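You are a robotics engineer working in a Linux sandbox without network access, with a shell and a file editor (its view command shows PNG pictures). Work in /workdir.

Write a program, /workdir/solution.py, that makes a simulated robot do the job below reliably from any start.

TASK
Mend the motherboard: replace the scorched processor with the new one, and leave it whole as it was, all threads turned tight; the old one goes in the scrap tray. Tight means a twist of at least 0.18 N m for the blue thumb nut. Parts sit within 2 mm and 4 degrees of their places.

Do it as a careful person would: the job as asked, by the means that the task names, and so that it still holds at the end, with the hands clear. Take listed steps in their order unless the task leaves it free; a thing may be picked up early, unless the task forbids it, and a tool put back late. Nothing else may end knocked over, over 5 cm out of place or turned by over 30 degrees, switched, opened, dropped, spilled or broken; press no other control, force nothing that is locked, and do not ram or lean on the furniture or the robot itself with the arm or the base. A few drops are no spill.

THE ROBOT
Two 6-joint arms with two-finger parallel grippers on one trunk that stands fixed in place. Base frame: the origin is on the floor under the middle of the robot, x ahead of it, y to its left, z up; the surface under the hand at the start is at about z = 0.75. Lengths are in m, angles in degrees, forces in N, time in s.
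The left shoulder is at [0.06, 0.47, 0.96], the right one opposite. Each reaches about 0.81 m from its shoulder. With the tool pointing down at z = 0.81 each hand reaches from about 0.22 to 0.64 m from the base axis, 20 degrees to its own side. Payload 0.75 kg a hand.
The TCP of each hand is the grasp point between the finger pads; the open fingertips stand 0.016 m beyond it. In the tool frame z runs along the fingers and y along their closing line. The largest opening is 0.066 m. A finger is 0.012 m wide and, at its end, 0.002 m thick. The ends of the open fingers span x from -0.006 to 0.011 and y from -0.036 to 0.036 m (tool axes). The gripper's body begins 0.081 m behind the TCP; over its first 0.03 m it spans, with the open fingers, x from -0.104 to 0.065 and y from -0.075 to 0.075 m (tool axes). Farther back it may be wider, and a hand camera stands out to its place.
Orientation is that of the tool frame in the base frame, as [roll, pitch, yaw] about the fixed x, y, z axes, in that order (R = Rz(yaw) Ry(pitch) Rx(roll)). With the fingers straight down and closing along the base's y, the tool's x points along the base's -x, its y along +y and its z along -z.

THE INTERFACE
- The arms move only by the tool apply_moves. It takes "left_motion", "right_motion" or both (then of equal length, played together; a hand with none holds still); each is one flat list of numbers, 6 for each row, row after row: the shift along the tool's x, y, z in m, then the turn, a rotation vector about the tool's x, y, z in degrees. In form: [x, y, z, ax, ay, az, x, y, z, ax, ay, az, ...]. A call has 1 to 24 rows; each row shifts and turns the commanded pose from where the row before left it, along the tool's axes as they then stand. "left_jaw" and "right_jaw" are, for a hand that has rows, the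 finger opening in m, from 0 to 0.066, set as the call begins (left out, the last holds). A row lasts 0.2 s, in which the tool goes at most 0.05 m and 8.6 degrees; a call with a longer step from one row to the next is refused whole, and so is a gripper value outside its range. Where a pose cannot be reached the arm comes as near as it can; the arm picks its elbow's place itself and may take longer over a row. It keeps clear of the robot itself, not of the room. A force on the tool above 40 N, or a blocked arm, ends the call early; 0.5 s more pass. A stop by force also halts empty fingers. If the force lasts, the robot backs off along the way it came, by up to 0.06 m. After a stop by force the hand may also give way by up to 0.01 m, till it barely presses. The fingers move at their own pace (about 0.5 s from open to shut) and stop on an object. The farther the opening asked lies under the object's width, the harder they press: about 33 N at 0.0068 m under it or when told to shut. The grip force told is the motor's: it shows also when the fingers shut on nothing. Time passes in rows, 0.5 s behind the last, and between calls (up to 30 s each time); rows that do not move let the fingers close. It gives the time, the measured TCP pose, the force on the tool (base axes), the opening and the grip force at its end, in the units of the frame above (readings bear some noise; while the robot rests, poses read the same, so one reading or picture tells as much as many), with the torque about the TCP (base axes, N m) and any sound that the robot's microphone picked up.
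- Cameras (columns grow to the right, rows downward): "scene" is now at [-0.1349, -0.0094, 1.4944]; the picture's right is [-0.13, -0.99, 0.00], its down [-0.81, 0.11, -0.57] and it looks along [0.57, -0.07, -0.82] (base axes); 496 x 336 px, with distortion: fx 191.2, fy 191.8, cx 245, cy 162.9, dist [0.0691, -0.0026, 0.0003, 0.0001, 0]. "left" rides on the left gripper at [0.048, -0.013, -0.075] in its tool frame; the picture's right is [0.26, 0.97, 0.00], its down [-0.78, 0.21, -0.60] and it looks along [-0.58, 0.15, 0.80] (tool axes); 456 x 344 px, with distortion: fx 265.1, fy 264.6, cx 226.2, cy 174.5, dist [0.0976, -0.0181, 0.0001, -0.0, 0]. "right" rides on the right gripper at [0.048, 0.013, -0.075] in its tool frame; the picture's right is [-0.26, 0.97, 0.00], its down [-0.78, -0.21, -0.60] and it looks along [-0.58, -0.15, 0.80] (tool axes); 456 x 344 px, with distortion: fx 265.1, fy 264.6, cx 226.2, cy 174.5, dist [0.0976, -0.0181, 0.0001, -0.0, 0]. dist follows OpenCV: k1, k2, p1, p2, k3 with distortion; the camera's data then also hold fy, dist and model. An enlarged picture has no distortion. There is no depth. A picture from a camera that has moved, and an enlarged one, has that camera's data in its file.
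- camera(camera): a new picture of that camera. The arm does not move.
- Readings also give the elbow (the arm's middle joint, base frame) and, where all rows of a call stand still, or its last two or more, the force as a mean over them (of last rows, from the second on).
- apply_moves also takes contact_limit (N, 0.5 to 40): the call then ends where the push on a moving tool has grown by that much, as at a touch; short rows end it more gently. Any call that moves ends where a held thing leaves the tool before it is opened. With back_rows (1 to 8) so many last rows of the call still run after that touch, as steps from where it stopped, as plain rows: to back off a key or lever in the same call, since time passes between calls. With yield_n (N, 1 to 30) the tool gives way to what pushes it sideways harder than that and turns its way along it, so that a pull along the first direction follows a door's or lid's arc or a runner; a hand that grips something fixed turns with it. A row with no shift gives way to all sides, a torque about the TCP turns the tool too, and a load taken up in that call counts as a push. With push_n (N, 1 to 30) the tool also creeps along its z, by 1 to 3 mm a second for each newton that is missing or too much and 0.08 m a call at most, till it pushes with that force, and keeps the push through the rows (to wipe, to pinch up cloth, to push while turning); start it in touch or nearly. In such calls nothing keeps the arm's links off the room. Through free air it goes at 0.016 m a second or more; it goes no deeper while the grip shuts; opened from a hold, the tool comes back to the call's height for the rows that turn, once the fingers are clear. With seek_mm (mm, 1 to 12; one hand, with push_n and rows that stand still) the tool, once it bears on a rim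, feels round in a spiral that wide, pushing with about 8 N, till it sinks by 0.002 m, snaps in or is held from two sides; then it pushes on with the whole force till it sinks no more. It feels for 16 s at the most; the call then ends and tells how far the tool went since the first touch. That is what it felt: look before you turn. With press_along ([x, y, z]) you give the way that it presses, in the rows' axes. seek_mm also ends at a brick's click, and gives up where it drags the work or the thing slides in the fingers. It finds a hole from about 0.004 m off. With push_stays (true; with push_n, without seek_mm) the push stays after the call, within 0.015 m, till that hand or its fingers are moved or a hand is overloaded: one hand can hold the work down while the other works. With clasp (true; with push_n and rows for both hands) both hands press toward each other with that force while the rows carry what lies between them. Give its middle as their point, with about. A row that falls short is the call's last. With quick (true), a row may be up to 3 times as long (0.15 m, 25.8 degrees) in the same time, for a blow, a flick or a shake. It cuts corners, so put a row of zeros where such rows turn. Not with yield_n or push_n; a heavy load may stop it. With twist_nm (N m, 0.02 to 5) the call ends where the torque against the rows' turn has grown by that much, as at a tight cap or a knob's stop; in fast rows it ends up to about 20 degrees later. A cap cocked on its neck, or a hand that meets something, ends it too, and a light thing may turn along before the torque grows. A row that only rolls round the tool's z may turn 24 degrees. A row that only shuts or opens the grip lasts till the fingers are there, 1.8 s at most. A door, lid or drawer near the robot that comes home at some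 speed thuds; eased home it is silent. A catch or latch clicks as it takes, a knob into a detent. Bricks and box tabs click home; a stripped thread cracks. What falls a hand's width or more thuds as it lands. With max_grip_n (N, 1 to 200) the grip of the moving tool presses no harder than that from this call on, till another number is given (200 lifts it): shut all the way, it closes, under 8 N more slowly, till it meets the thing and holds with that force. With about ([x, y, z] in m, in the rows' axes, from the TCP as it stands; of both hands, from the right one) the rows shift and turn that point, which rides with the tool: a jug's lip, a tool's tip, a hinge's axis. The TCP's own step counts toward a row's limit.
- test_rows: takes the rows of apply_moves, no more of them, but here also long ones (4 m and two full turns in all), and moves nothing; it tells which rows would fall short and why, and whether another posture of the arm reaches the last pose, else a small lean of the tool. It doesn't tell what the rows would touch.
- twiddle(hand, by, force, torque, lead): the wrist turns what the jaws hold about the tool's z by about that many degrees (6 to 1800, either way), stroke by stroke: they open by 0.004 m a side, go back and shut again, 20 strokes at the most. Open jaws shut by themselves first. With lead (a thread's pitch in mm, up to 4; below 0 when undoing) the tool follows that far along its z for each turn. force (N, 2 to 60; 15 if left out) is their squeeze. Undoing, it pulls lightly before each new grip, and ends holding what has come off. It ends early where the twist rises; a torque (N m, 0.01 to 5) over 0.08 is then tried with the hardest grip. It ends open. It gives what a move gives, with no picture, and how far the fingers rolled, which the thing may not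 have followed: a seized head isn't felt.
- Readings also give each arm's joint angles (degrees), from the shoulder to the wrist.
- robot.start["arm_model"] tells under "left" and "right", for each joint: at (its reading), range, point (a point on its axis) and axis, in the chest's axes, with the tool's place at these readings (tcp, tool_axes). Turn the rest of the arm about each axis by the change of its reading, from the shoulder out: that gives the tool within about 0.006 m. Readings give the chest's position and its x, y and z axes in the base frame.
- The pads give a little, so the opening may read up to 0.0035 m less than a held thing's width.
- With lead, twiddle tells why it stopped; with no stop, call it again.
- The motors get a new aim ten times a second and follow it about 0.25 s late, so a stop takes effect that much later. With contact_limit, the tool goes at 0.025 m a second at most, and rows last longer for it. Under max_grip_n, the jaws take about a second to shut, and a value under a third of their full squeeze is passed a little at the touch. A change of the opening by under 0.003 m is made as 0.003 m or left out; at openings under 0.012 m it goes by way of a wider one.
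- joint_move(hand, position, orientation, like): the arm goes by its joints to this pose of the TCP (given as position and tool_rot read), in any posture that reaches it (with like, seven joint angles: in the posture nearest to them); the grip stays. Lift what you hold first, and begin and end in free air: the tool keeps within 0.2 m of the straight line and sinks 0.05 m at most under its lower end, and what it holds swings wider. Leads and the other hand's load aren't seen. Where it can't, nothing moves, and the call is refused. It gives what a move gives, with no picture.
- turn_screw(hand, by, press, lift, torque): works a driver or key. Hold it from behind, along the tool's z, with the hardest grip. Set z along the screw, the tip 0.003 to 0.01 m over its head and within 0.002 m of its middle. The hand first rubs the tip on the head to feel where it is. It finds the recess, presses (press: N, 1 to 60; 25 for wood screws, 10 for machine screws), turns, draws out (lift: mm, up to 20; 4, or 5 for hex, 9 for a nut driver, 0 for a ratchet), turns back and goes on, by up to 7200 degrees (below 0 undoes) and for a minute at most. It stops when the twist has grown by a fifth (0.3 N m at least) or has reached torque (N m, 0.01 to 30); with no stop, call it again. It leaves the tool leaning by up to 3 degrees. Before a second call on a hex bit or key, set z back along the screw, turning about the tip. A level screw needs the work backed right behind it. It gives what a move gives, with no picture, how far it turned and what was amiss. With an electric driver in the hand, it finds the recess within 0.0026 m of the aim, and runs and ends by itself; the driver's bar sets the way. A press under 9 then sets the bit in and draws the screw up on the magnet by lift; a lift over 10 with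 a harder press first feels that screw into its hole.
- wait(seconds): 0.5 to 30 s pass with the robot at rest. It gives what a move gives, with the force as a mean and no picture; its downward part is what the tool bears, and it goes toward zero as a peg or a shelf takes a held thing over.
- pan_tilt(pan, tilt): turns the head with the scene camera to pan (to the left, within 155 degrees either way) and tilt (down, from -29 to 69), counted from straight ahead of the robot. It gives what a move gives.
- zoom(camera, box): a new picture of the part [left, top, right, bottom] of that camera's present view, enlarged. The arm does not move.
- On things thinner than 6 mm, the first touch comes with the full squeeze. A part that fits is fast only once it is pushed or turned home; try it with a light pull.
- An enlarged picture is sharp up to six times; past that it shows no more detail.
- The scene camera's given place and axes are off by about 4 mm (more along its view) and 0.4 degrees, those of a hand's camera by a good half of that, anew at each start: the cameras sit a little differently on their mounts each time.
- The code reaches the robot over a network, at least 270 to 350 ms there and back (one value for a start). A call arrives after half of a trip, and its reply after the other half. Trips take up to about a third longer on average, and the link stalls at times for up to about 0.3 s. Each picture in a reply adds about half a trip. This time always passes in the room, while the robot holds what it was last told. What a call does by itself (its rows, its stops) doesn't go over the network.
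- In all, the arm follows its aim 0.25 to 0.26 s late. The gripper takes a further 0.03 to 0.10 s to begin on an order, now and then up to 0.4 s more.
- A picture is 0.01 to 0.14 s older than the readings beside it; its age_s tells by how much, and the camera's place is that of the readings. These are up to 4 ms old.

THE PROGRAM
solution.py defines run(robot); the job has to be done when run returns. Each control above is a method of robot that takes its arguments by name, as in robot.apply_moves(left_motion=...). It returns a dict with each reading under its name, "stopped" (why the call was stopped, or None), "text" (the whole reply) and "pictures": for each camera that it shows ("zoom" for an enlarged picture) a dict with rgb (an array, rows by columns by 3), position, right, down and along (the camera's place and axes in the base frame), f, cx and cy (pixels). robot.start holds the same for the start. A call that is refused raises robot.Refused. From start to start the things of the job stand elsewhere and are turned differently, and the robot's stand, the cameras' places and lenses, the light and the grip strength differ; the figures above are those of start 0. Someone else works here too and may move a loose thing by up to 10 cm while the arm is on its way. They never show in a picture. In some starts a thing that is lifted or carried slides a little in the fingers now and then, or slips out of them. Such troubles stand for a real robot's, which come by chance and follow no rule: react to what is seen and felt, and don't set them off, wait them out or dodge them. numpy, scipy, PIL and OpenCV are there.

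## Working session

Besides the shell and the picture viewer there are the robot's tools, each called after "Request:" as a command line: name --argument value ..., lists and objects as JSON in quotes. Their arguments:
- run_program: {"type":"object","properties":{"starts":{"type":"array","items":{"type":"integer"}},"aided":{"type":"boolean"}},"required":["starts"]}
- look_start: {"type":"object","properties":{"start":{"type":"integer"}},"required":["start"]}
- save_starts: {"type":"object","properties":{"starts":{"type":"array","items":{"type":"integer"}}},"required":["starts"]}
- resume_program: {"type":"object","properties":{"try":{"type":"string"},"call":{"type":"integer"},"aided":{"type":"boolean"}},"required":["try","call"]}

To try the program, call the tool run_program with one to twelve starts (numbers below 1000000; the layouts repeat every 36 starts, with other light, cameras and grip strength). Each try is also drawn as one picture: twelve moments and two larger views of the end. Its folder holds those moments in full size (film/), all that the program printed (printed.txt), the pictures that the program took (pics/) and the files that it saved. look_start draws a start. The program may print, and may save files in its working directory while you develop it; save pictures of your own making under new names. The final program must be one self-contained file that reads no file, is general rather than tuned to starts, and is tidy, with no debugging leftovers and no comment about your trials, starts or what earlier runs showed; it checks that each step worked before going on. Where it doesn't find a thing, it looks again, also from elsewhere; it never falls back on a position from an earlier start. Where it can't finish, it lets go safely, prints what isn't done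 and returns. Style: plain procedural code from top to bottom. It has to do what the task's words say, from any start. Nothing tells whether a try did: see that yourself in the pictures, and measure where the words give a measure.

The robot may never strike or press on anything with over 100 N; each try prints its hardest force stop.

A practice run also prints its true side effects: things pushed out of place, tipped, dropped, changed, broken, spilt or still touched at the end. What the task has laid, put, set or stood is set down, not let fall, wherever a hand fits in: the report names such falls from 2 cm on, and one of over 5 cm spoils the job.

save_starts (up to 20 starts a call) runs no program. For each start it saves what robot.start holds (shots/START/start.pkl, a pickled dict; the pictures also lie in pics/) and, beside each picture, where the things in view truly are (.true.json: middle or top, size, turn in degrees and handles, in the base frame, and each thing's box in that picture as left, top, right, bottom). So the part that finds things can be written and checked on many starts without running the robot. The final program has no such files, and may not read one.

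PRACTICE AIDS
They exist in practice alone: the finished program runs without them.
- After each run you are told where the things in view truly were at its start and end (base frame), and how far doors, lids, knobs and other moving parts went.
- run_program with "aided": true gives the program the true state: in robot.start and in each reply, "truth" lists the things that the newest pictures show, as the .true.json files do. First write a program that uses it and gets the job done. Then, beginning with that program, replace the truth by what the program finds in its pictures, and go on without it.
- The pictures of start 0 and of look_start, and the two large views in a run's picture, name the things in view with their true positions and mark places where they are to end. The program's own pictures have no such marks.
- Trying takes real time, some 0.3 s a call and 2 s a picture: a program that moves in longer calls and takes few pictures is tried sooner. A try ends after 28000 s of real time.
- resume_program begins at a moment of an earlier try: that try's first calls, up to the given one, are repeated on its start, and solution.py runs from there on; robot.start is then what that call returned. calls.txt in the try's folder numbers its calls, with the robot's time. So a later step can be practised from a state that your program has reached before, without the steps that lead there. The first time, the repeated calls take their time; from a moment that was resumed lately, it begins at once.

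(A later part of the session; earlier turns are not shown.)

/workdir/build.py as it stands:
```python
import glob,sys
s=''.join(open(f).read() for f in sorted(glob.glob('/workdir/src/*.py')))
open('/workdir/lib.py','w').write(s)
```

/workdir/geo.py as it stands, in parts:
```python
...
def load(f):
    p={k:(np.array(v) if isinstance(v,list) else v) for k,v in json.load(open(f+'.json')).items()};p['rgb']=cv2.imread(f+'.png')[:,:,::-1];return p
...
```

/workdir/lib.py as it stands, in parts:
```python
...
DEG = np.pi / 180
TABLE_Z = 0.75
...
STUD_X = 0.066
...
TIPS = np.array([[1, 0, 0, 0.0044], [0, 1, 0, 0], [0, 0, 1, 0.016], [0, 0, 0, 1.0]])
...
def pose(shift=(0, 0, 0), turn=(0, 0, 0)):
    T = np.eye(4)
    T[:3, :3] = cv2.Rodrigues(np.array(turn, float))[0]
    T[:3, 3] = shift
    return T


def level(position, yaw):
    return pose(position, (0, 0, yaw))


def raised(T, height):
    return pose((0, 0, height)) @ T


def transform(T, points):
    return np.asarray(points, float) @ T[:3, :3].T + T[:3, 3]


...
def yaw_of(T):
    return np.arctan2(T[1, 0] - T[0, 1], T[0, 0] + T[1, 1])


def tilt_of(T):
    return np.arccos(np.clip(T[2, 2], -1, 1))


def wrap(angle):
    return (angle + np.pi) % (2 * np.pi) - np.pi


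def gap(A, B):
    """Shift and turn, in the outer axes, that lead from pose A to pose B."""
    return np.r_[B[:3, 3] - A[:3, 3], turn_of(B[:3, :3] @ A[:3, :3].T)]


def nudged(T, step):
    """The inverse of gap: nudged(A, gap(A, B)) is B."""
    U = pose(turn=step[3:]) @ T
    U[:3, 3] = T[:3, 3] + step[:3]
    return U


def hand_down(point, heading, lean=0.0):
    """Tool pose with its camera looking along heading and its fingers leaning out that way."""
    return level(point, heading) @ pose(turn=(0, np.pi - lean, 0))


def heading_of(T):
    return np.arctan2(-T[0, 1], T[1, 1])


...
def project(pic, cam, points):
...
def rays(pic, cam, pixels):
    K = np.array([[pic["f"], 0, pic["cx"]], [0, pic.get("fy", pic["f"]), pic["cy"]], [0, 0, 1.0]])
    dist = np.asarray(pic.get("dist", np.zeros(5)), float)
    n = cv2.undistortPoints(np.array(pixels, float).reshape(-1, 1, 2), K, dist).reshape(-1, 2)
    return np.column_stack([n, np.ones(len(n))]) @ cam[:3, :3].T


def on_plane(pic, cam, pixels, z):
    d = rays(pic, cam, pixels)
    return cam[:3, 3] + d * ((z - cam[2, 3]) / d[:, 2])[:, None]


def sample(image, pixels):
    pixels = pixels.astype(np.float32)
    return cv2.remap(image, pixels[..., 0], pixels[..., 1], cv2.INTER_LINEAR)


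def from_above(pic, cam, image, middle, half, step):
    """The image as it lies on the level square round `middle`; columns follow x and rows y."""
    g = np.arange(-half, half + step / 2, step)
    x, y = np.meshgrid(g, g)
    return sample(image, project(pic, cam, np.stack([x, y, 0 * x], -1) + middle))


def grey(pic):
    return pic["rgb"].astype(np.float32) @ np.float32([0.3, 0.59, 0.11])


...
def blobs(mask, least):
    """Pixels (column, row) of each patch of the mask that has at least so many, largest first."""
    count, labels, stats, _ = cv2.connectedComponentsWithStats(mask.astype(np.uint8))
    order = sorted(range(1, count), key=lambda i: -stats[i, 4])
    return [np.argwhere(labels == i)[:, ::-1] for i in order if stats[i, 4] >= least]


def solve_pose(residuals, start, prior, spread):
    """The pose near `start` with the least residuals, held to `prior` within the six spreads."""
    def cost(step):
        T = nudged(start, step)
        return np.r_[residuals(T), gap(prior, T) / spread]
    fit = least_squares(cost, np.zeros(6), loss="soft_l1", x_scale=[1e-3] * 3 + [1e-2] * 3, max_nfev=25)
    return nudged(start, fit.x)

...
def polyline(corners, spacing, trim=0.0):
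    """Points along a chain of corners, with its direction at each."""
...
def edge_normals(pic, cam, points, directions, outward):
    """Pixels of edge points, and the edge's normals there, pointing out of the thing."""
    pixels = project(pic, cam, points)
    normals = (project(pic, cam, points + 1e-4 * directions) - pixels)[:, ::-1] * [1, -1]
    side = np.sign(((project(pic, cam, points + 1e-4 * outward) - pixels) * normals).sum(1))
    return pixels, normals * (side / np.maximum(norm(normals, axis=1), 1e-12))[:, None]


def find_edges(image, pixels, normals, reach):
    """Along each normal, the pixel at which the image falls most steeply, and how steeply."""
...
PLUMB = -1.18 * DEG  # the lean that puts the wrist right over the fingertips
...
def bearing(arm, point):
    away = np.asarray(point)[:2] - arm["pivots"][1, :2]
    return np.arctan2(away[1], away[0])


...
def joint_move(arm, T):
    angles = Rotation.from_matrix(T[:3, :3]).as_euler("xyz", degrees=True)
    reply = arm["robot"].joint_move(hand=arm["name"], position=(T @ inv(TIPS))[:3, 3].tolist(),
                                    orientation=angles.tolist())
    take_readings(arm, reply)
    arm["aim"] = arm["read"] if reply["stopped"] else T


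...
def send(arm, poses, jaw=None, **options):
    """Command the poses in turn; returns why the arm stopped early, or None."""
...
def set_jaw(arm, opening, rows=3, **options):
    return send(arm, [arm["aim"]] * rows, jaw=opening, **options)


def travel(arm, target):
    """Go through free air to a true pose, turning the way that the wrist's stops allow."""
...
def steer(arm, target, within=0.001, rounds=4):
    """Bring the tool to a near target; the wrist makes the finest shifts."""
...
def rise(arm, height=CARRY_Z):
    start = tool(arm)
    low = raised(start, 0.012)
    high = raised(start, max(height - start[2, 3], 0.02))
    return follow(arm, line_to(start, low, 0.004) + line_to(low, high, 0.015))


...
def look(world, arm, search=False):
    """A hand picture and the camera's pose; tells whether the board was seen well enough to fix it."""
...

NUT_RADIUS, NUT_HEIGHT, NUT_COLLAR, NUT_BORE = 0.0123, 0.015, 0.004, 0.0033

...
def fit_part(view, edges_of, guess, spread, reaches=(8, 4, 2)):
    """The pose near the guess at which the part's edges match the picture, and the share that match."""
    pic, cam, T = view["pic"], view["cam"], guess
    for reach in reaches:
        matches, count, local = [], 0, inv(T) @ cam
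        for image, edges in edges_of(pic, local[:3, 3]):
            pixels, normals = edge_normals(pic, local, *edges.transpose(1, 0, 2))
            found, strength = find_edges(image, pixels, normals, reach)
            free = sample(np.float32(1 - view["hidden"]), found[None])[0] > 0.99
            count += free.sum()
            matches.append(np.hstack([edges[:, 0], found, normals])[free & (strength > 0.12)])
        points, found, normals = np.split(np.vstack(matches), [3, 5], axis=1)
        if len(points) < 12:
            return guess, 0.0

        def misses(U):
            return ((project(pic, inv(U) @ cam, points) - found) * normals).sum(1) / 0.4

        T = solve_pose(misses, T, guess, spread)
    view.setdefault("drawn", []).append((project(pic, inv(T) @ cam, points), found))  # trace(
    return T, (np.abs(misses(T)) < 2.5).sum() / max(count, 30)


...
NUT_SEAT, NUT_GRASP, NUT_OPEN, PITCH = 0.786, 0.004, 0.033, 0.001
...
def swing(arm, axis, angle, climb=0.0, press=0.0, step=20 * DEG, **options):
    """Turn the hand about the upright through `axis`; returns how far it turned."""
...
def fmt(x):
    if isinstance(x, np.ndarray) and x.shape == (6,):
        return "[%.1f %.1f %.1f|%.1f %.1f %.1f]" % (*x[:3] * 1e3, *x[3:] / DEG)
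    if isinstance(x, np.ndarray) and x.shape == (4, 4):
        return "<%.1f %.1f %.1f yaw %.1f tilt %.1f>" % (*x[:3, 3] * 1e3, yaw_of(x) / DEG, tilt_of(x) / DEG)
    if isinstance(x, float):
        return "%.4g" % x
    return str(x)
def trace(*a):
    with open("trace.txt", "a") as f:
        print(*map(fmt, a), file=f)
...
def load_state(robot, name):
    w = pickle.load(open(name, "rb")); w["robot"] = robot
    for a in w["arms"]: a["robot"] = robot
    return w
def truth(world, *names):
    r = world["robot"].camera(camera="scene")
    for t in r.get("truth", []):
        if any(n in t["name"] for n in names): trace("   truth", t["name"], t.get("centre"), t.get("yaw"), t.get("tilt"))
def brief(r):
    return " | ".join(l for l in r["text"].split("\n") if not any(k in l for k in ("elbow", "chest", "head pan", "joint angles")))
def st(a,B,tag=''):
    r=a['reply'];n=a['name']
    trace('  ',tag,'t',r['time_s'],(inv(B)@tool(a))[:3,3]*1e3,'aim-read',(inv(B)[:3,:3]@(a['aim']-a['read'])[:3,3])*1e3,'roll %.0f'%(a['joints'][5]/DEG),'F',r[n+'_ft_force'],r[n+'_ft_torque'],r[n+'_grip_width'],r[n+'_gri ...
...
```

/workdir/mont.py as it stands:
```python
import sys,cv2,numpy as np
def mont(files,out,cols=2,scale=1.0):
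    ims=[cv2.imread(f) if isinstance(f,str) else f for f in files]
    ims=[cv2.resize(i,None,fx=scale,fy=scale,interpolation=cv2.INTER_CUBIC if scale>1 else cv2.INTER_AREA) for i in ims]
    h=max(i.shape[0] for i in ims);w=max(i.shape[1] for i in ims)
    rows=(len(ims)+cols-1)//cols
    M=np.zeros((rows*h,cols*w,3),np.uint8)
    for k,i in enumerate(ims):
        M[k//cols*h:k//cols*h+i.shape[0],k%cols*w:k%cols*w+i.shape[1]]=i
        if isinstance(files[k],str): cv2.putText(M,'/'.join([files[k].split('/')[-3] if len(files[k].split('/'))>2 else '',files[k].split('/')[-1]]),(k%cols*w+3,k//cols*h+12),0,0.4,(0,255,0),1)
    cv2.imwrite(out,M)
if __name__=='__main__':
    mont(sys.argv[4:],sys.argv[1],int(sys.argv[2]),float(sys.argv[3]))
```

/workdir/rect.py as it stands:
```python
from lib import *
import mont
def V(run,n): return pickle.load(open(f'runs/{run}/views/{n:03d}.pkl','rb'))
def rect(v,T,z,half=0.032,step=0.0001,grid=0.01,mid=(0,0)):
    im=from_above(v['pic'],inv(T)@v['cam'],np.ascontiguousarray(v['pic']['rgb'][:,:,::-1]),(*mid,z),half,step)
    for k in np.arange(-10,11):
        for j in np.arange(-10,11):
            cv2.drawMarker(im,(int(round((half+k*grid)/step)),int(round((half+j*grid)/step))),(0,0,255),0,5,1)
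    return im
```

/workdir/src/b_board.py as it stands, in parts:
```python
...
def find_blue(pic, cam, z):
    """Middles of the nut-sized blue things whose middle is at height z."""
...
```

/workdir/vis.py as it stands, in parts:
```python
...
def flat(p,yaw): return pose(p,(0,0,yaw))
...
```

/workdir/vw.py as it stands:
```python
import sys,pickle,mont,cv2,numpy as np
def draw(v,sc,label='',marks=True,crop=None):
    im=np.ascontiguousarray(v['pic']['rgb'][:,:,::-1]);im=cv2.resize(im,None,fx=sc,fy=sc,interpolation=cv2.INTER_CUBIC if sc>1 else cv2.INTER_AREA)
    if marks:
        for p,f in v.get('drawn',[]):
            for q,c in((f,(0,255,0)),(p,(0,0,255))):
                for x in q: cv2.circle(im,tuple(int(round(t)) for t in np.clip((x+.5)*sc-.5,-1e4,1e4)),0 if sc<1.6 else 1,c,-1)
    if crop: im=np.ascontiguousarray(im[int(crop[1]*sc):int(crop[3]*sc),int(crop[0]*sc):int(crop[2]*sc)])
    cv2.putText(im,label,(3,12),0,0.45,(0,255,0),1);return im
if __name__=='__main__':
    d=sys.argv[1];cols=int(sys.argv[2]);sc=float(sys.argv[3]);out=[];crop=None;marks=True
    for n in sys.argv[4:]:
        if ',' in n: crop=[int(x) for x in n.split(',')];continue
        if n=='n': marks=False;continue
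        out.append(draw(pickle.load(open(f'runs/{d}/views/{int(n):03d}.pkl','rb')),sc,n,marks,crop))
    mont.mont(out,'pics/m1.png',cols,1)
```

```bash
cd /workdir; grep -v -E "^(steer|view|look)" runs/026_start33/trace.txt; tail -1 runs/026_start33/calls.txt
```

```text
nut 0.9625 <-160.2 -195.2 751.7 yaw 108.1 tilt 1.3> in hand [-2.41  1.7  22.74]
nut 0.875 <-160.4 -195.0 751.3 yaw 108.1 tilt 1.5> in hand [-0.53 -0.02  5.19]
nut 0.9077 <-159.9 -193.1 816.0 yaw 108.1 tilt 2.3> in hand [-0.52  0.03  3.36]
probe 9.0 -> 0.2 [440.84 183.49 799.45]
nut 0.8462 <-66.4 5.1 796.2 yaw -106.8 tilt 1.4> in hand [-0.35  0.    3.2 ]
LANDED (0.0035, 0, 0)
probe 9.0 -> 3.8 [436.45 184.33 797.73]
nut 0.8769 <-65.8 0.8 794.5 yaw -107.0 tilt 1.2> in hand [-0.24 -0.    3.26]
LANDED (0, 0, 0)
probe 9.0 -> 0.2 [437.66 187.36 799.51]
nut 0.9231 <-69.1 1.0 796.2 yaw -107.0 tilt 1.8> in hand [-0.2   0.03  3.34]
LANDED (0, 0.0035, 0)
probe 9.0 -> 4.1 [436.61 184.58 797.7 ]
nut 0.8769 <-66.0 0.8 794.4 yaw -107.1 tilt 1.7> in hand [-0.22  0.04  3.3 ]
LANDED (0, 0, 0)
probe 9.0 -> 4.0 [436.86 184.53 797.74]
nut 0.9077 <-66.1 1.2 794.4 yaw -107.1 tilt 1.1> in hand [-0.17 -0.06  3.34]
LANDED (0, 0, 0)
SAVED 680
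   turned -300 t 687.1 [-67.94   1.75 796.57] aim-read [2.61 2.67 7.08] roll -151 F [-3.9, 3.2, -0.9] [-0.3, -0.34, -0.07] 0.0243 32.9 
probe -7.0 -> -0.0 [437.89 186.2  796.58]
probe 3.0 -> 0.1 [438.17 186.13 796.47]
probe 0.0 -> 0.0 [438.07 186.12 796.47]
nut 0.8816 <-65.9 1.1 793.5 yaw 108.1 tilt 0.9> in hand [-1.1   0.72  3.18]
   turned -599 t 712.9 [-67.38   0.19 796.32] aim-read [2.66 2.65 6.67] roll -150 F [3.3, -2.7, 3.3] [0.14, -0.21, 0.04] 0.0246 33.6 
probe -7.0 -> 0.0 [436.21 186.18 796.32]
probe 3.0 -> 0.0 [436.36 186.12 796.3 ]
probe 0.0 -> 0.0 [436.26 186.09 796.3 ]
nut 0.9211 <-65.8 1.1 792.8 yaw 108.1 tilt 0.7> in hand [1.03 0.35 3.62]
   turned -899 t 733.8 [-67.6    1.12 795.49] aim-read [ 3.13  3.52 10.62] roll -150 F [1.0, -0.1, -0.1] [0.12, -0.13, -0.02] 0.0248 33.6 
probe 0.0 -> 0.0 [437.27 186.1  795.49]
nut 0.9 <-65.8 1.2 791.8 yaw 108.1 tilt 0.8> in hand [-1.1  -0.21  2.26]
   turned -1199 t 754.8 [-67.24   0.93 793.53] aim-read [ 2.71  3.71 11.55] roll -151 F [5.5, -1.8, -0.6] [0.21, -0.03, 0.0] 0.0248 33 
probe 0.0 -> 0.0 [436.95 185.83 793.52]
nut 0.8861 <-65.8 1.1 791.2 yaw 108.1 tilt 0.8> in hand [-1.16 -0.12  3.43]
   turned -1499 t 775 [-67.16   0.08 793.89] aim-read [ 2.79  4.17 11.28] roll -151 F [0.9, -0.2, 0.1] [-0.06, -0.25, -0.03] 0.0248 9.4 
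probe 0.0 -> -0.1 [436.14 186.01 793.99]
nut 0.92 <-65.7 1.4 790.6 yaw 108.1 tilt 1.2> in hand [-0.01  0.84  4.06]
   turned -1799 t 794.3 [-67.74   1.23 794.59] aim-read [ 3.04  4.05 11.03] roll -150 F [0.5, -0.3, 0.4] [-0.15, -0.39, -0.03] 0.0248 9.9 
probe 0.0 -> 0.0 [437.41 186.19 794.59]
nut 0.9091 <-65.8 1.1 789.6 yaw 108.1 tilt 1.0> in hand [-0.76  0.83  5.13]
   turned -2099 t 813.7 [-67.52   0.75 792.31] aim-read [ 3.09  4.14 10.85] roll -151 F [3.4, -2.9, 0.5] [0.13, -0.08, -0.07] 0.0248 10 
probe 0.0 -> 0.0 [436.86 186.15 792.3 ]
nut 0.8533 <-65.8 1.1 788.8 yaw 108.1 tilt 0.8> in hand [-0.34  1.    4.72]
   turned -2398 t 835.7 [-67.47   0.05 792.22] aim-read [ 2.81  5.31 10.63] roll -150 F [-2.9, 2.9, -0.2] [-0.33, -0.19, 0.13] 0.0254 10.7 
probe 0.0 -> -0.0 [436.22 186.33 792.22]
nut 0.8182 <-65.7 1.1 788.6 yaw 108.1 tilt 0.5> in hand [-0.64  0.84  4.87]
   turned -2499 t 854 [-59.07 -15.1  792.05] aim-read [0. 0. 0.] roll 48 F [4.0, -2.0, 4.9] [0.29, 0.28, -0.1] 0.0189 8 stopped in row 6 (left hand): the torque grew by the amount asked; the commanded pose is now the measured one
time_s: 854.0
left_position: [0.4138, 0.1844, 0.807]
left_tool_rot: [177.0, -3.6, -170.1]
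left_ft_force: [4.0, -2.0, 4.9]
left_ft_torque: [0.29, 0.28, -0.1]
left_grip_width: 0.0189
left_grip_force: 8.0
left_joint angles: [38.6, 35.0, 0.0, 88.5, 0.9, 61.2, 47.9]
left_elbow: [0.2331, 0.3321, 1.172]
right_position: [0.2539, -0.5494, 1.0724]
right_tool_rot: [179.9, -0.7, -179.7]
right_ft_force: [0.3, 0.6, -0.4]
right_ft_torque: [-0.02, 0.05, 0.01]
right_grip_width: 0.0659
right_grip_force: 0.1
right_joint angles: [-22.0, -27.8, 0.0, 114.2, -0.2, 94.4, -22.4]
right_elbow: [-0.0211, -0.437, 1.253]
left joints allow a turn about the tool's z of: [220.0, -120.0]
chest position: [-0.0002, 0.0001, 0.9601]
chest axes: [[1.0, 0.0, 0.0002], [0.0, 1.0, 0.0], [-0.0002, 0.0, 1.0]]
head pan, tilt: [0.0, 52.1]
stopped in row 6 (left hand): the torque grew by the amount asked; the commanded pose is now the measured one
425 854.0 s apply_moves
```

```bash
cd /workdir; sed -i 's/0.0123, 0.015, 0.004, 0.0033/0.01255, 0.015, 0.004, 0.0033/' src/d_things.py; cat > solution.py <<'E'
import sys;sys.path.insert(0,'/workdir')
from lib import *
def run(robot):
    world=load_state(robot,'/workdir/runs/026_start33/state.pkl')
    B=world['board'];a=world['arms'][0]
    set_jaw(a,NUT_OPEN,max_grip_n=200);rise(a);joint_move(a,raised(a['aim'],.01))
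    stud=transform(B,(-STUD_X,0,.790));h=bearing(a,stud)
    def regrip():
        set_jaw(a,NUT_OPEN);rise(a,.82);joint_move(a,raised(a['aim'],.005));T=hand_down(stud,h+60*DEG,PLUMB)
        travel(a,raised(T,.03));look(world,a);steer(a,raised(T,.015));steer(a,T,.0005);set_jaw(a,0);st(a,B,'shut');truth(world,'nut','board')
    regrip()
    for k in range(14):
        send(a,[a['aim']@inv(TIPS)@pose(turn=(0,0,(0.5 if k<8 else 2)*DEG))@TIPS]*3);st(a,B,'wind %.2f'%(wrap(heading_of(a['read'])-heading_of(a['aim']))/DEG))
    for tw,step in ((.2,2),(.3,2),(.2,20)):
        regrip()
        t=swing(a,stud,-(40 if step<5 else 80)*DEG,step=step*DEG,twist_nm=tw);st(a,B,'turned %.1f'%(t/DEG))
    regrip()
    trace(brief(robot.twiddle(hand='left',by=30,force=40,torque=0.3,lead=1)))
E
python3 build.py
```

```text
(no output)
```

Request:
resume_program --try "026_start33" --call 425 --aided true

```text
start 33: the program ran to its end; ended at 996 s after 81 calls; force stops 0; side effects: none; picture: runs/027_start33/film.png
truly, at the start (base frame, m): returned motherboard middle [0.399, 0.124, 0.772], turned -108.0 degrees; new processor middle [0.356, 0.32, 0.759], turned -148.0 degrees; heat sink middle [0.404, 0.122, 0.797], turned -108.0 degrees; blue thumb nut middle [0.425, 0.185, 0.794], turned -108.0 degrees; blue thumb nut middle [0.384, 0.06, 0.794], turned -108.0 degrees; scrap tray top [0.443, -0.138, 0.754], turned -106.0 degrees; scrap tray middle [0.443, -0.138, 0.761], turned -106.0 degrees; processor holder middle [0.399, 0.344, 0.76], turned -92.0 degrees; processor change leaflet middle [0.678, 0.062, 0.883], turned -82.0 degrees
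truly, at the end (base frame, m): returned motherboard middle [0.399, 0.124, 0.772], turned -108.0 degrees; new processor middle [0.356, 0.32, 0.759], turned -148.0 degrees; heat sink middle [0.404, 0.123, 0.797], turned -108.0 degrees; blue thumb nut middle [0.283, 0.416, 0.757], turned -74.0 degrees; blue thumb nut middle [0.425, 0.185, 0.794], turned 144.0 degrees; scrap tray top [0.443, -0.138, 0.754], turned -106.0 degrees; processor holder middle [0.399, 0.344, 0.76], turned -92.0 degrees; processor change leaflet middle [0.678, 0.062, 0.883], turned -82.0 degrees; scrap tray middle [0.443, -0.138, 0.761], turned -106.0 degrees
```

```bash
cd /workdir; grep -v -E "^(steer|view|look)|0.416" runs/027_start33/trace.txt; cat runs/027_start33/printed.txt
```

```text
   shut t 877.2 [-66.57  -0.5  788.82] aim-read [1.98 4.64 8.87] roll 57 F [3.8, -2.8, 0.6] [0.4, 0.22, -0.02] 0.0248 32.7 
   truth returned motherboard [0.399, 0.124, 0.772] -108 0
   truth blue thumb nut [0.425, 0.185, 0.794] 159 0
   wind 0.60 t 879.1 [-66.56  -0.53 788.83] aim-read [1.94 4.64 8.86] roll 57 F [3.0, -2.8, 0.0] [0.34, 0.2, 0.0] 0.0248 32.9 
   wind 1.10 t 880.5 [-66.56  -0.53 788.83] aim-read [1.91 4.62 8.86] roll 57 F [-4.0, 2.7, 0.1] [-0.31, -0.22, 0.16] 0.0248 32.9 
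   wind 1.40 t 881.9 [-66.57  -0.54 788.83] aim-read [1.89 4.6  8.86] roll 57 F [-3.7, 1.5, 0.6] [-0.37, -0.24, 0.24] 0.0248 32.9 
   wind 1.60 t 883.3 [-66.55  -0.56 788.84] aim-read [1.84 4.6  8.85] roll 56 F [-3.9, 2.7, 0.0] [-0.3, -0.22, 0.23] 0.0248 33.5 
   wind 1.70 t 884.7 [-66.58  -0.58 788.84] aim-read [1.84 4.6  8.85] roll 56 F [-4.8, 2.9, -0.5] [-0.3, -0.27, 0.32] 0.0248 33.2 
   wind 1.90 t 886.1 [-66.6   -0.59 788.84] aim-read [1.82 4.59 8.85] roll 55 F [-4.4, 2.8, 0.7] [-0.32, -0.24, 0.32] 0.0248 33 
   wind 2.00 t 887.5 [-66.53  -0.58 788.84] aim-read [1.73 4.56 8.85] roll 55 F [-4.3, 1.9, -0.3] [-0.36, -0.24, 0.31] 0.0248 32.6 
   wind 2.10 t 888.9 [-66.56  -0.6  788.84] aim-read [1.72 4.55 8.85] roll 55 F [-4.0, 2.7, 0.8] [-0.29, -0.26, 0.31] 0.0248 33.3 
   wind 1.90 t 890.3 [-66.58  -0.68 788.85] aim-read [1.62 4.55 8.84] roll 52 F [-4.4, 3.4, 0.1] [-0.34, -0.3, 0.36] 0.0248 33.4 
   wind 2.00 t 891.7 [-66.59  -0.83 788.85] aim-read [1.5  4.62 8.84] roll 51 F [-5.0, 2.1, 0.1] [-0.27, -0.23, 0.31] 0.0246 33.5 
   wind 1.60 t 893 [-66.56  -0.86 788.95] aim-read [1.33 4.57 8.74] roll 48 F [-4.7, 2.8, -0.2] [-0.22, -0.24, 0.28] 0.0246 32.8 
   wind 0.80 t 894.4 [-66.29  -1.05 788.96] aim-read [0.92 4.69 8.73] roll 45 F [1.4, -1.1, 0.2] [0.13, 0.04, 0.1] 0.0246 33.6 
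   wind 1.20 t 895.8 [-66.32  -1.08 788.96] aim-read [0.81 4.65 8.73] roll 44 F [-1.5, 0.3, 0.0] [-0.15, -0.15, 0.16] 0.0243 33.3 
   wind 1.41 t 897.2 [-66.31  -1.19 788.96] aim-read [0.66 4.71 8.73] roll 42 F [-1.2, 0.6, -1.0] [-0.16, -0.13, 0.25] 0.0243 32.7 
   shut t 914.9 [-66.77  -0.39 790.21] aim-read [ 2.68  5.55 10.26] roll 57 F [-7.4, 6.6, 0.4] [-0.39, -0.31, 0.0] 0.0248 32.8 
   truth returned motherboard [0.399, 0.124, 0.772] -108 0
   truth blue thumb nut [0.425, 0.185, 0.794] 155 0
   turned -38.0 t 924.2 [-67.47   0.55 790.09] aim-read [ 2.52  4.72 10.29] roll 20 F [5.1, -3.5, 0.8] [0.08, 0.43, 0.26] 0.0246 33.1 
   shut t 942.6 [-67.02  -0.03 790.64] aim-read [ 2.92  5.53 10.65] roll 57 F [-2.5, 1.2, 0.8] [-0.23, -0.17, 0.0] 0.0243 32.6 
   truth returned motherboard [0.399, 0.124, 0.772] -108 0
   truth blue thumb nut [0.425, 0.185, 0.794] 145 0
   turned -5.0 t 945.4 [-67.35   0.22 790.65] aim-read [0. 0. 0.] roll 52 F [-2.9, 3.0, 0.7] [-0.24, 0.03, -0.05] 0.0246 32.6 stopped in row 5 (left hand): the torque grew by the amount asked; the commanded pose is now the measured one
   shut t 963.1 [-66.82  -0.48 789.8 ] aim-read [ 2.68  5.21 10.01] roll 57 F [-7.5, 5.3, 0.8] [-0.08, -0.41, -0.05] 0.0243 32.6 
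   truth returned motherboard [0.399, 0.124, 0.772] -108 0
   truth blue thumb nut [0.425, 0.185, 0.794] 144 0
   turned -3.9 t 964.7 [-67.89   0.64 789.81] aim-read [0. 0. 0.] roll 53 F [5.6, -2.9, 1.4] [0.09, 0.25, -0.15] 0.0246 33.4 stopped in row 2 (left hand): the torque grew by the amount asked; the commanded pose is now the measured one
   shut t 982.7 [-66.53  -1.02 789.56] aim-read [1.82 5.26 7.34] roll 58 F [-5.2, 4.8, 0.3] [-0.47, -0.28, 0.04] 0.0243 33.3 
   truth returned motherboard [0.399, 0.124, 0.772] -108 0
   truth blue thumb nut [0.425, 0.185, 0.794] 144 0
time_s: 995.5 | left_position: [0.4292, 0.1869, 0.8055] | left_tool_rot: [179.6, -1.3, 168.6] | left_ft_force: [1.4, -0.9, -1.0] | left_mean force: [-0.21, 0.15, -0.82] | left_ft_torque: [-0.17, -0.16, 0.08] | left_grip_width: 0.0383 | left_grip_force: 0.1 | right_position: [0.254, -0.5492, 1.0727] | right_tool_rot: [179.9, -0.7, -179.7] | right_ft_force: [0.2, 0.0, 0.9] | right_mean force: [-0.24, 0.06, -0.1] | right_ft_torque: [0.02, 0.02, 0.02] | right_grip_width: 0.0659 | right_grip_force: 0.0 | fingers rolled: 3.0 | strokes: 2 | stopped: the twist at the wrist rose to the torque asked for
```

```bash
cd /workdir; cat > src/d_things.py <<'E'


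# ---------------------------------------------------------------- the parts in pictures

# Each part's frame has its origin in the middle of its underside.
NUT_RADIUS, NUT_HEIGHT, NUT_COLLAR, NUT_BORE = 0.01255, 0.015, 0.004, 0.0033
CHIP_BASE, CHIP_HEIGHT, CHIP_RIM = 0.0016, 0.0045, 0.002
CHIP_OUTLINE = [(-0.0145, -0.01875), (0.0225, -0.01875), (0.0225, 0.01875), (-0.0225, 0.01875), (-0.0225, -0.01075)]
CHIP_LID = [(-0.0130, -0.01675), (0.0205, -0.01675), (0.0205, 0.01675), (-0.0205, 0.01675), (-0.0205, -0.0095)]
CHIP_MARK = [(-0.0107, -0.0135), (-0.0092, -0.0055), (-0.0170, -0.0070)]
SINK_HEIGHT, STRAP_TOP, FIN_PITCH = 0.035, 0.007, 0.00392


def outline(corners, z, spacing=0.002, trim=0.001):
    """Points of a level, anticlockwise polygon, its direction at each, and the way out."""
    points, directions = polyline([(*corner, z) for corner in [*corners, corners[0]]], spacing, trim)
    return np.stack([points, directions, np.cross(directions, (0, 0, 1))], 1)


def rectangle(x, y, z):
    return outline([(-x, -y), (x, -y), (x, y), (-x, y)], z)


def circle(radius, z, count):
    angles = np.arange(count) * 2 * np.pi / count
    out = np.column_stack([np.cos(angles), np.sin(angles), np.zeros(count)])
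    return np.stack([radius * out + (0, 0, z), np.cross((0, 0, 1), out), out], 1)


def facing(edges, eye):
    """How far outside each edge the eye is for each metre that it is above it."""
    return ((eye - edges[:, 0]) * edges[:, 2]).sum(1) / np.maximum(eye[2] - edges[:, 0, 2], 1e-3)


def silhouette(top, depth, eye):
    edges = top.copy()
    edges[facing(top, eye) > 0, 0, 2] -= depth
    return edges


def layer(view, name):
    """The picture as one number a pixel, high where it has the named quality."""
    if name not in view:
        r, g, b = cv2.split(cv2.GaussianBlur(view["pic"]["rgb"].astype(np.float32), (0, 0), 0.6))
        view.update(blue=(b - 0.5 * (r + g)) / 70, dark=-np.log(b + 20), pale=0.5 * np.log(r + 20),
                    green=2 * (g - np.maximum(r, b)) / (g + 40), yellow=(np.minimum(r, g) - b) / (r + 40),
                    metal=2 * (r - b) / (b + 30), red=(r - np.maximum(g, b)) / (r + 40))
    return view[name]


def nut_edges(eye):
    """For a part seen from `eye`: layers of the picture, each with the edges across which it falls."""
    return [("blue", silhouette(circle(NUT_RADIUS, NUT_HEIGHT, 60), NUT_HEIGHT - NUT_COLLAR, eye)),
            ("dark", circle(NUT_BORE, NUT_HEIGHT, 20))]


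def chip_edges(eye):
    base, lid = outline(CHIP_OUTLINE, CHIP_BASE), outline(CHIP_LID, CHIP_HEIGHT)
    limit = -0.85 * CHIP_RIM / (CHIP_HEIGHT - CHIP_BASE)
    return [("green", silhouette(base[facing(base, eye) > limit], CHIP_BASE, eye)), ("pale", lid),
            ("yellow", outline(CHIP_MARK, CHIP_HEIGHT, 0.0016, 0.0015))]


def sink_edges(eye):
    strap = silhouette(rectangle(0.077, 0.012, STRAP_TOP), 0.003, eye)
    sights = strap[:, 0] + (eye - strap[:, 0]) / norm(eye) * np.linspace(0, 0.06, 20)[:, None, None]
    strap = strap[~(np.abs(sights) < [0.033, 0.03, SINK_HEIGHT + 0.002]).all(2).any(0)]
    top, foot = rectangle(0.03, 0.027, SINK_HEIGHT), rectangle(0.03, 0.027, 0)
    top[:, 0, 0] = np.where(top[:, 2, 1], (np.floor(top[:, 0, 0] / FIN_PITCH) + 0.5) * FIN_PITCH, top[:, 0, 0])
    foot = foot[(facing(foot, eye) > 0) & (np.abs(foot[:, 0, 1]) > 0.017)]
    return [("metal", np.vstack([strap, top[facing(top, eye) < 0], foot]))]


def fit_part(view, edges_of, guess, spread, reach=0.004):
    """The pose near the guess at which the part's edges match the picture, and the share that match."""
    pic, cam, T = view["pic"], view["cam"], guess
    scale = pic["f"] / norm(guess[:3, 3] - cam[:3, 3])
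    noise = max(0.4, 0.0001 * scale)
    seen = np.ones(pic["rgb"].shape[:2], np.float32) - view["hidden"]
    for pixels_wide in np.maximum(reach * scale * np.array([1, 0.5, 0.25, 0]), 5 * noise):
        matches, count, local = [], 0, inv(T) @ cam
        for name, edges in edges_of(local[:3, 3]):
            pixels, normals = edge_normals(pic, local, *edges.transpose(1, 0, 2))
            found, strength = find_edges(layer(view, name), pixels, normals, pixels_wide)
            free = sample(seen, np.array([pixels, found])).min(0) > 0.99
            count += free.sum()
            matches.append(np.hstack([edges[:, 0], found, normals])[free & (strength > 0.08)])
        points, found, normals = np.split(np.vstack(matches), [3, 5], axis=1)
        if len(points) < 12:
            return guess, 0.0

        def misses(U):
            return ((project(pic, inv(U) @ cam, points) - found) * normals).sum(1) / noise

        T = solve_pose(misses, T, guess, spread)
    view.setdefault("drawn", []).append((project(pic, inv(T) @ cam, points), found))  # trace(
    return T, (np.abs(misses(T)) < 2.5).sum() / max(count, 40)


def nut_guesses(view, near):
    pic, cam = view["pic"], view["cam"]
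    return [level(middle - [0, 0, 0.0095], 0) for middle in find_blue(pic, cam, near[2] + 0.0095)]


def chip_guesses(view, near):
    """For each yellow mark, the pose about it at which a processor's rim covers the most green."""
    pic, cam, guesses = view["pic"], view["cam"], []
    scale = pic["f"] / norm(near - cam[:3, 3])
    green = cv2.GaussianBlur(np.float32(layer(view, "green") > 0.12), (0, 0), 0.0008 * scale)
    rim = outline(CHIP_OUTLINE, CHIP_BASE, 0.004)
    mark = np.array([*np.mean(CHIP_MARK, 0), CHIP_HEIGHT])
    rings = np.array([rim[:, 0] + out * rim[:, 2] + [0, 0, up] for out, up in ((-0.001, 0), (-0.005, 0.003), (0.004, 0))])
    tilts = [(0, 0, 0)] + [(t * np.cos(a), t * np.sin(a), 0) for t in (0.25, 0.5) for a in np.arange(8) * np.pi / 4]
    turns = np.array([pose(turn=tilt) @ level((0, 0, 0), yaw) for tilt in tilts for yaw in np.arange(0, 360, 6) * DEG])
    shapes = np.einsum("kij,rnj->krni", turns[:, :3, :3], rings - mark)
    for pixels in blobs(layer(view, "yellow") > 0.2, 4e-6 * scale ** 2)[:8]:
        if len(pixels) < 6e-5 * scale ** 2:
            places = [on_plane(pic, cam, pixels.mean(0), z)[0] for z in np.arange(0.754, 0.786, 0.006)]
            places.append(on_plane(pic, cam, pixels.mean(0), near[2] + CHIP_HEIGHT)[0])
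            scores = np.array([sample(green, project(pic, cam, shapes + place).reshape(len(turns), -1, 2))
                               .reshape(len(turns), 3, -1).mean(2) @ [1, -1, -0.5] for place in places])
            i, k = np.unravel_index(scores.argmax(), scores.shape)
            if scores[i, k] > 0.1:
                guesses.append(pose(places[i]) @ turns[k] @ pose(-mark))
    return guesses


def sink_guesses(view, near):
    """The place and turn of the stripes that the fins make."""
    pic, cam, step, half = view["pic"], view["cam"], 0.001, 0.2
    middle = near + [0, 0, SINK_HEIGHT]
    top = from_above(pic, cam, layer(view, "pale"), middle, half, step)
    v, u = np.meshgrid(*[np.fft.fftfreq(len(top), step)] * 2, indexing="ij")
    spectrum = np.fft.fft2(top)
    power = cv2.GaussianBlur(np.abs(spectrum) ** 2, (0, 0), 1.5) * (np.abs(np.hypot(u, v) * FIN_PITCH - 1) < 0.2)
    wave = np.array([u.flat[power.argmax()], v.flat[power.argmax()]])
    stripes = np.abs(np.fft.ifft2(spectrum * np.exp(-((u - wave[0]) ** 2 + (v - wave[1]) ** 2) / 50 ** 2)))
    middle = middle + [*blobs(stripes >= 0.4 * stripes.max(), 1)[0].mean(0) * step - half, 0]
    lift = np.clip((cam[2, 3] - middle[2]) * (1 - norm(wave) * FIN_PITCH), TABLE_Z - near[2], 0.03)
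    middle = on_plane(pic, cam, project(pic, cam, middle), middle[2] + lift * (cam[2, 3] < 1.2))[0]
    return [level(middle - [0, 0, SINK_HEIGHT], np.arctan2(wave[1], wave[0]))]


def is_scorched(view, T):
    points = transform(T, [[(0.003, 0, CHIP_HEIGHT), (0, 0.002, CHIP_HEIGHT), (0.005, -0.003, CHIP_HEIGHT)],
                           [(-0.016, 0.003, CHIP_HEIGHT), (-0.016, 0.012, CHIP_HEIGHT), (0.017, 0.013, CHIP_HEIGHT)]])
    middle, border = np.median(sample(grey(view["pic"]), project(view["pic"], view["cam"], points)), 1)
    return middle < 0.6 * border
E
python3 build.py; cat > t17.py <<'E'
from rect import *
import vw,time,json
S=[1,2,5,8,10,14,15,16,19,21,25,28];out=[]
for s in S:
    r='025_start%d'%s;tr=[x for x in pickle.load(open(f'runs/{r}/truth.pkl','rb')) if x['name']=='new processor'][0];T0=V(r,3)['true']
    line=f"{s} tilt {tr['tilt']}"
    for n in (2,3,5,6):
        v=V(r,n);v.setdefault('hidden',0);t=time.time()
        g=chip_guesses(v,T0[:3,3]*[1,1,0]+[0,0,.76]);f=[fit_part(v,chip_edges,x,[.01]*3+[.3]*3) for x in g]
        if f:
            T,sh=max(f,key=lambda x:x[1]);c=transform(T,(0,0,.0022))
            line+=' | %d %.2f %s y%.0f t%.0f%s'%(len(g),sh,np.round((c-T0[:3,3])*1e3).astype(int),wrap(yaw_of(T)-yaw_of(T0))/DEG,tilt_of(T)/DEG,' S'*int(is_scorched(v,T)))
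        else: line+=' | none'
        if n==6: out.append(vw.draw(v,1.6,str(s),crop=(140,0,340,180)))
    print(line,'%.1fs'%(time.time()-t))
mont.mont(out,'pics/m1.png',4,1)
E
python3 t17.py
```

```text
1 tilt 25 | 1 0.47 [ 16   6 -23] y-3 t23 | 1 0.37 [ 261   57 -317] y-8 t27 | 1 0.94 [0 3 0] y-1 t22 | 1 0.91 [ 0  3 -1] y-1 t22 0.4s
2 tilt 15 | 1 0.80 [-6 -1  6] y-1 t15 | 1 0.71 [-5  0  4] y-1 t15 | 2 0.99 [0 4 3] y-0 t15 | 2 0.95 [0 5 3] y0 t13 0.5s
5 tilt 24 | 2 0.97 [-4  0  6] y-1 t25 | 2 0.87 [-1  0  2] y-1 t25 | 1 0.90 [1 4 5] y-1 t26 | 1 0.76 [1 4 2] y-1 t25 0.2s
8 tilt 24 | 2 0.80 [-10  -3  14] y-0 t22 | 2 0.67 [-9 -3 14] y-0 t22 | 2 0.93 [-2  0  4] y-1 t21 | 2 0.98 [-2  0  2] y-1 t21 0.4s
10 tilt 26 | none | 2 0.41 [-21 -11  26] y4 t23 | 1 0.80 [0 1 3] y3 t26 | 1 0.76 [-1  1  2] y3 t27 0.2s
14 tilt 13 | 1 0.85 [-10  -2  14] y-1 t15 | 1 0.77 [-9 -1 11] y-2 t15 | 1 0.96 [0 3 2] y-1 t12 | 1 0.93 [0 3 1] y-1 t13 0.3s
15 tilt 23 | 1 0.87 [-5 -1  6] y2 t20 | 1 0.85 [-2 -1  2] y1 t20 | 1 0.76 [2 1 0] y3 t22 | none 0.1s
16 tilt 27 | none | 2 0.18 [ 73  19 -67] y-22 t38 | 1 0.68 [-1  3  6] y4 t28 | 1 0.72 [-1  2  5] y3 t28 0.3s
19 tilt 30 | 1 0.21 [-25  22  -6] y-174 t34 | 2 0.23 [ 62  22 -64] y3 t21 | 1 0.63 [-4 -1  8] y4 t31 | 1 0.43 [  1  -6 -10] y4 t25 0.4s
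21 tilt 6 | 1 0.95 [-15  -6  18] y0 t8 | 1 0.48 [-11  -4  13] y0 t7 | 1 0.92 [ 0 -1  3] y0 t5 | 1 0.94 [ 0 -1  2] y1 t6 0.3s
25 tilt 0 | 2 0.87 [-10   0   9] y-1 t2 | 2 0.84 [-6  1  4] y-1 t2 | 1 0.80 [-1  4  4] y-0 t6 | 1 0.88 [-1  3  2] y-0 t5 0.2s
28 tilt 24 | 2 0.71 [-12  -3  15] y-3 t24 | 1 0.37 [-8 -1 10] y-3 t23 | 2 0.93 [-2  0  5] y-3 t26 | 2 0.91 [-2  0  3] y-3 t26 0.5s
```

View /workdir/pics/m1.png

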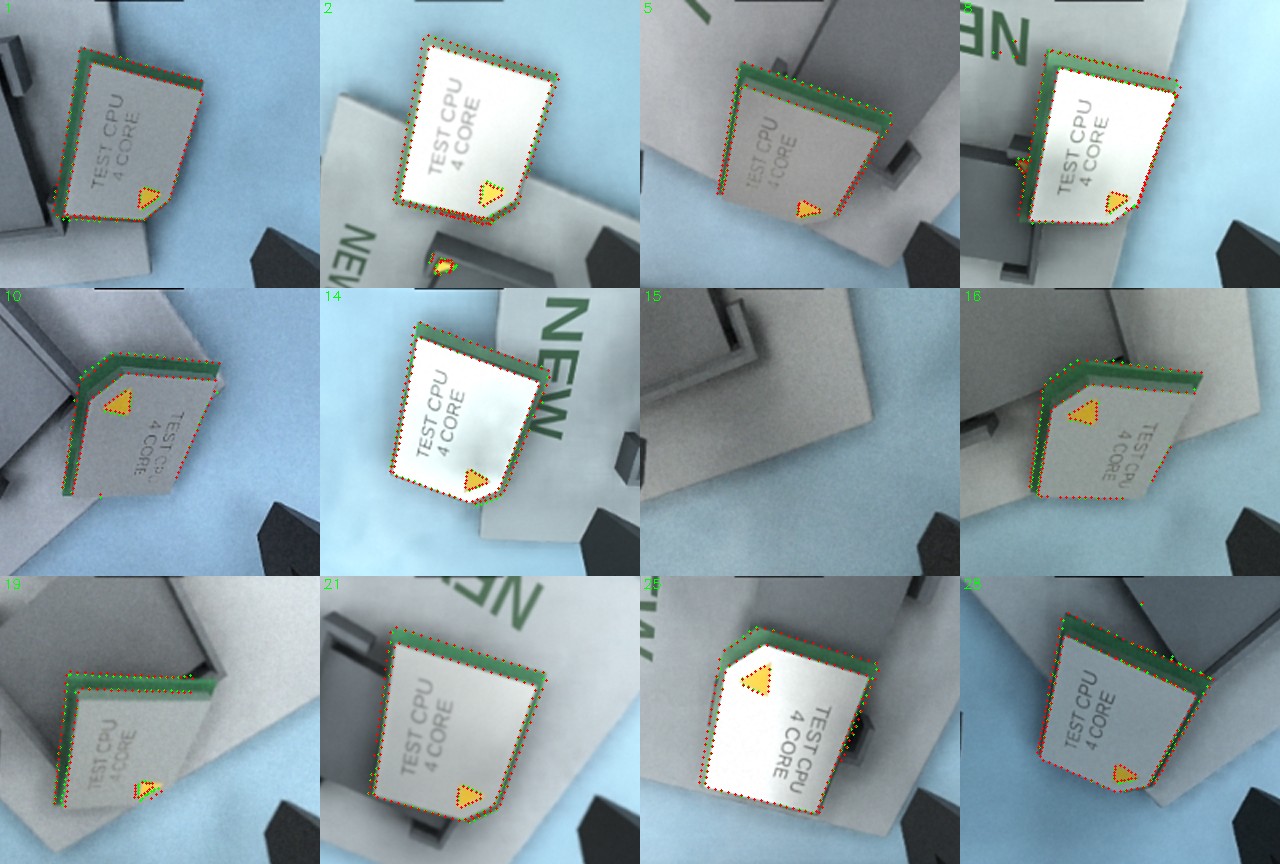

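```bash
cd /workdir; python3 - <<'E'
s=open('src/a_base.py').read()
s=s.replace('''        return np.r_[residuals(T), gap(prior, T) / spread]
    fit = least_squares(cost, np.zeros(6), loss="soft_l1", x_scale=[1e-3] * 3 + [1e-2] * 3, max_nfev=25)
''','''        r = residuals(T)
        return np.r_[r / (1 + r * r) ** 0.33, gap(prior, T) / spread]
    fit = least_squares(cost, np.zeros(6), x_scale=[1e-3] * 3 + [1e-2] * 3, max_nfev=25, ftol=1e-4)
''')
open('src/a_base.py','w').write(s)
s=open('src/d_things.py').read()
s=s.replace('''    limit = -0.85 * CHIP_RIM / (CHIP_HEIGHT - CHIP_BASE)
    return [("green", silhouette(base[facing(base, eye) > limit], CHIP_BASE, eye)), ("pale", lid),
''','''    slope = CHIP_RIM / (CHIP_HEIGHT - CHIP_BASE)
    lid[:, 0, 2] = CHIP_BASE + CHIP_RIM / np.maximum(facing(lid, eye), slope)  # the lid's side mirrors the rim
    return [("green", silhouette(base[facing(base, eye) > -0.85 * slope], CHIP_BASE, eye)), ("pale", lid),
''')
open('src/d_things.py','w').write(s)
E
python3 build.py; cat > t18.py <<'E'
from rect import *
import lib
D=[]
vs=[(V('025_start%d'%s,n),V('025_start%d'%s,3)['true'][:3,3]) for s in [1,2,5,8,10,14,16,21,25,28] for n in (6,)]
B=V('024_start33',8)['board']
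vs+=[(V('024_start33',n),B[:3,3]+[0,0,.775]) for n in (7,8,9,10)]+[(V('024_start33',n),np.array([.366,.32,.757])) for n in (25,26)]
for v,near in vs:
    T,sh=max([fit_part(v,chip_edges,x,[.01]*3+[.3]*3) for x in chip_guesses(v,near)],key=lambda x:x[1])
    loc=inv(T)@v['cam'];obs=[]
    for k,((name,e),poly) in enumerate(zip(chip_edges(loc[:3,3]),(CHIP_OUTLINE,CHIP_LID,CHIP_MARK))):
        px,nr=edge_normals(v['pic'],loc,*e.transpose(1,0,2));f,s=find_edges(layer(v,name),px,nr,2.5)
        ok=(s>.15)&(sample(np.float32(1-v['hidden']),f[None])[0]>.99)
        if k==1: ok&=facing(e,loc[:3,3])<0.6
        P=np.array(poly);d=np.roll(P,-1,0)-P;d/=norm(d,axis=1)[:,None];side=(e[:,1,:2]@d.T).argmax(1)
        r=rays(v['pic'],np.eye(4),f);r/=norm(r,axis=1)[:,None]
        obs.append((side[ok],r[ok],e[ok,0,2]<1e-5))
    D.append((v,loc,obs));print('%.2f'%sh,is_scorched(v,T),end=' ')
def res(x):
    hb,hl,rx,ry,c,cl=x[:6]*1e-3;X,Y=.0225,.01875;a,b=X-rx,Y-ry
    polys=[np.array([(-X+c,-Y),(X,-Y),(X,Y),(-X,Y),(-X,-Y+c)]),np.array([(-a+cl,-b),(a,-b),(a,b),(-a,b),(-a,-b+cl)]),x[6:12].reshape(3,2)*1e-3];out=[]
    for i,(v,loc,obs) in enumerate(D):
        M=inv(nudged(loc,x[12+6*i:18+6*i]*[1e-3,1e-3,1e-3,.01,.01,.01]))
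        for k,(side,r,low) in enumerate(obs):
            z=np.where(low,0,hb if k==0 else hl);P=polys[k]
            A=transform(M,np.c_[P[side],z]);Bq=transform(M,np.c_[P[(side+1)%len(P)],z]);n=np.cross(A,Bq);n/=norm(n,axis=1)[:,None]
            out.append((n*r).sum(1)*v['pic']['f']/.3)
    return np.concatenate(out)
x0=np.r_[1.6,4.5,2,2,8,7.4,np.ravel(CHIP_MARK)*1e3,np.zeros(6*len(D))]
f=least_squares(res,x0,loss='soft_l1',max_nfev=30);print('\n',f.x[:12],np.abs(res(x0)).mean()*.3,np.abs(f.fun).mean()*.3)
for i in range(10,14): print(fmt(inv(B)@D[i][0]['cam']@inv(nudged(D[i][1],f.x[12+6*i:18+6*i]*[1e-3,1e-3,1e-3,.01,.01,.01]))))
E
python3 t18.py
cat > t19.py <<'E'
from rect import *
import vw
out=[]
for r,ns in (('023_start33',(0,1,2,5,7,8,10)),('024_start33',(2,3,4))):
  for n in ns:
    v=V(r,n);B=v['board'];tl=v['cam']@inv(v['mount']);near=np.array([*tl[:2,3],tl[2,3]-.018 if v['opening']<.062 else .779 if n<4 else .75])
    g=sink_guesses(v,near)[0];T,sh=fit_part(v,sink_edges,g,[.01]*3+[.1]*3,.006)
    print(n,fmt(inv(B)@g),fmt(inv(B)@T),'%.2f'%sh,(inv(tl)@T)[:3,3]*1e3);out.append(vw.draw(v,1,str(n)))
mont.mont(out[1:],'pics/m1.png',3,1)
E
python3 t19.py
```

```text
0.90 False 0.90 False 0.70 False 0.98 False 0.73 False 0.92 False 0.58 False 0.88 False 0.88 False 0.89 False 0.87 True 0.83 True 0.78 True 0.74 True 0.78 False 0.33 False 
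 [  2.81   5.29   2.22   1.5    6.99   7.63 -10.59 -13.93  -9.16  -5.85 -17.31  -7.11] 0.395510829668918 0.19684076792849892
<-0.9 -0.2 775.5 yaw -0.1 tilt 1.4>
<-0.5 -0.2 774.3 yaw 0.2 tilt 0.7>
<-0.4 -0.1 773.9 yaw 0.1 tilt 0.4>
<-0.3 -0.2 773.8 yaw 0.1 tilt 0.6>
0 <0.2 -1.8 780.6 yaw 179.7 tilt 0.0> <0.4 -0.1 781.7 yaw 179.8 tilt 2.8> 0.58 [-4.22 -5.27 92.36]
1 <0.2 -2.7 780.1 yaw 179.7 tilt 0.0> <0.3 0.2 780.0 yaw -180.0 tilt 2.2> 0.56 [-0.13 -0.6  44.99]
2 <141.2 37.6 806.4 yaw -161.9 tilt 0.0> <143.1 39.6 801.3 yaw -170.4 tilt 5.7> 0.21 [-147.3    46.94   52.98]
5 <1.0 -1.7 780.0 yaw -179.9 tilt 0.0> <0.4 -0.5 779.7 yaw 179.9 tilt 1.6> 0.46 [-0.74 -0.42 16.61]
7 <2.3 -0.6 850.6 yaw -0.1 tilt 0.0> <1.9 1.4 850.4 yaw 0.5 tilt 3.2> 0.54 [-0.59 -0.33 15.78]
8 <-44.4 -150.1 753.7 yaw -179.6 tilt 0.0> <-44.1 -148.7 752.6 yaw 179.5 tilt 0.8> 0.52 [-0.64  0.21 16.5 ]
10 <-79.3 -153.2 780.0 yaw -161.9 tilt 0.0> <-97.8 -140.2 807.0 yaw -176.8 tilt 13.4> 0.40 [53.95  5.97 54.71]
2 <-1.3 -1.6 779.0 yaw -179.8 tilt 0.0> <-0.1 -1.1 780.2 yaw 179.8 tilt 0.6> 0.59 [ 0.5  -0.25 15.87]
3 <-3.1 -9.6 831.8 yaw -179.9 tilt 0.0> <-1.0 -8.7 831.6 yaw 180.0 tilt 0.9> 0.20 [ 5.61 -0.22 16.49]
4 <-26.0 -188.4 780.0 yaw -71.9 tilt 0.0> <-29.1 -199.4 779.1 yaw -74.2 tilt 11.3> 0.10 [45.52 -4.62 80.94]
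```

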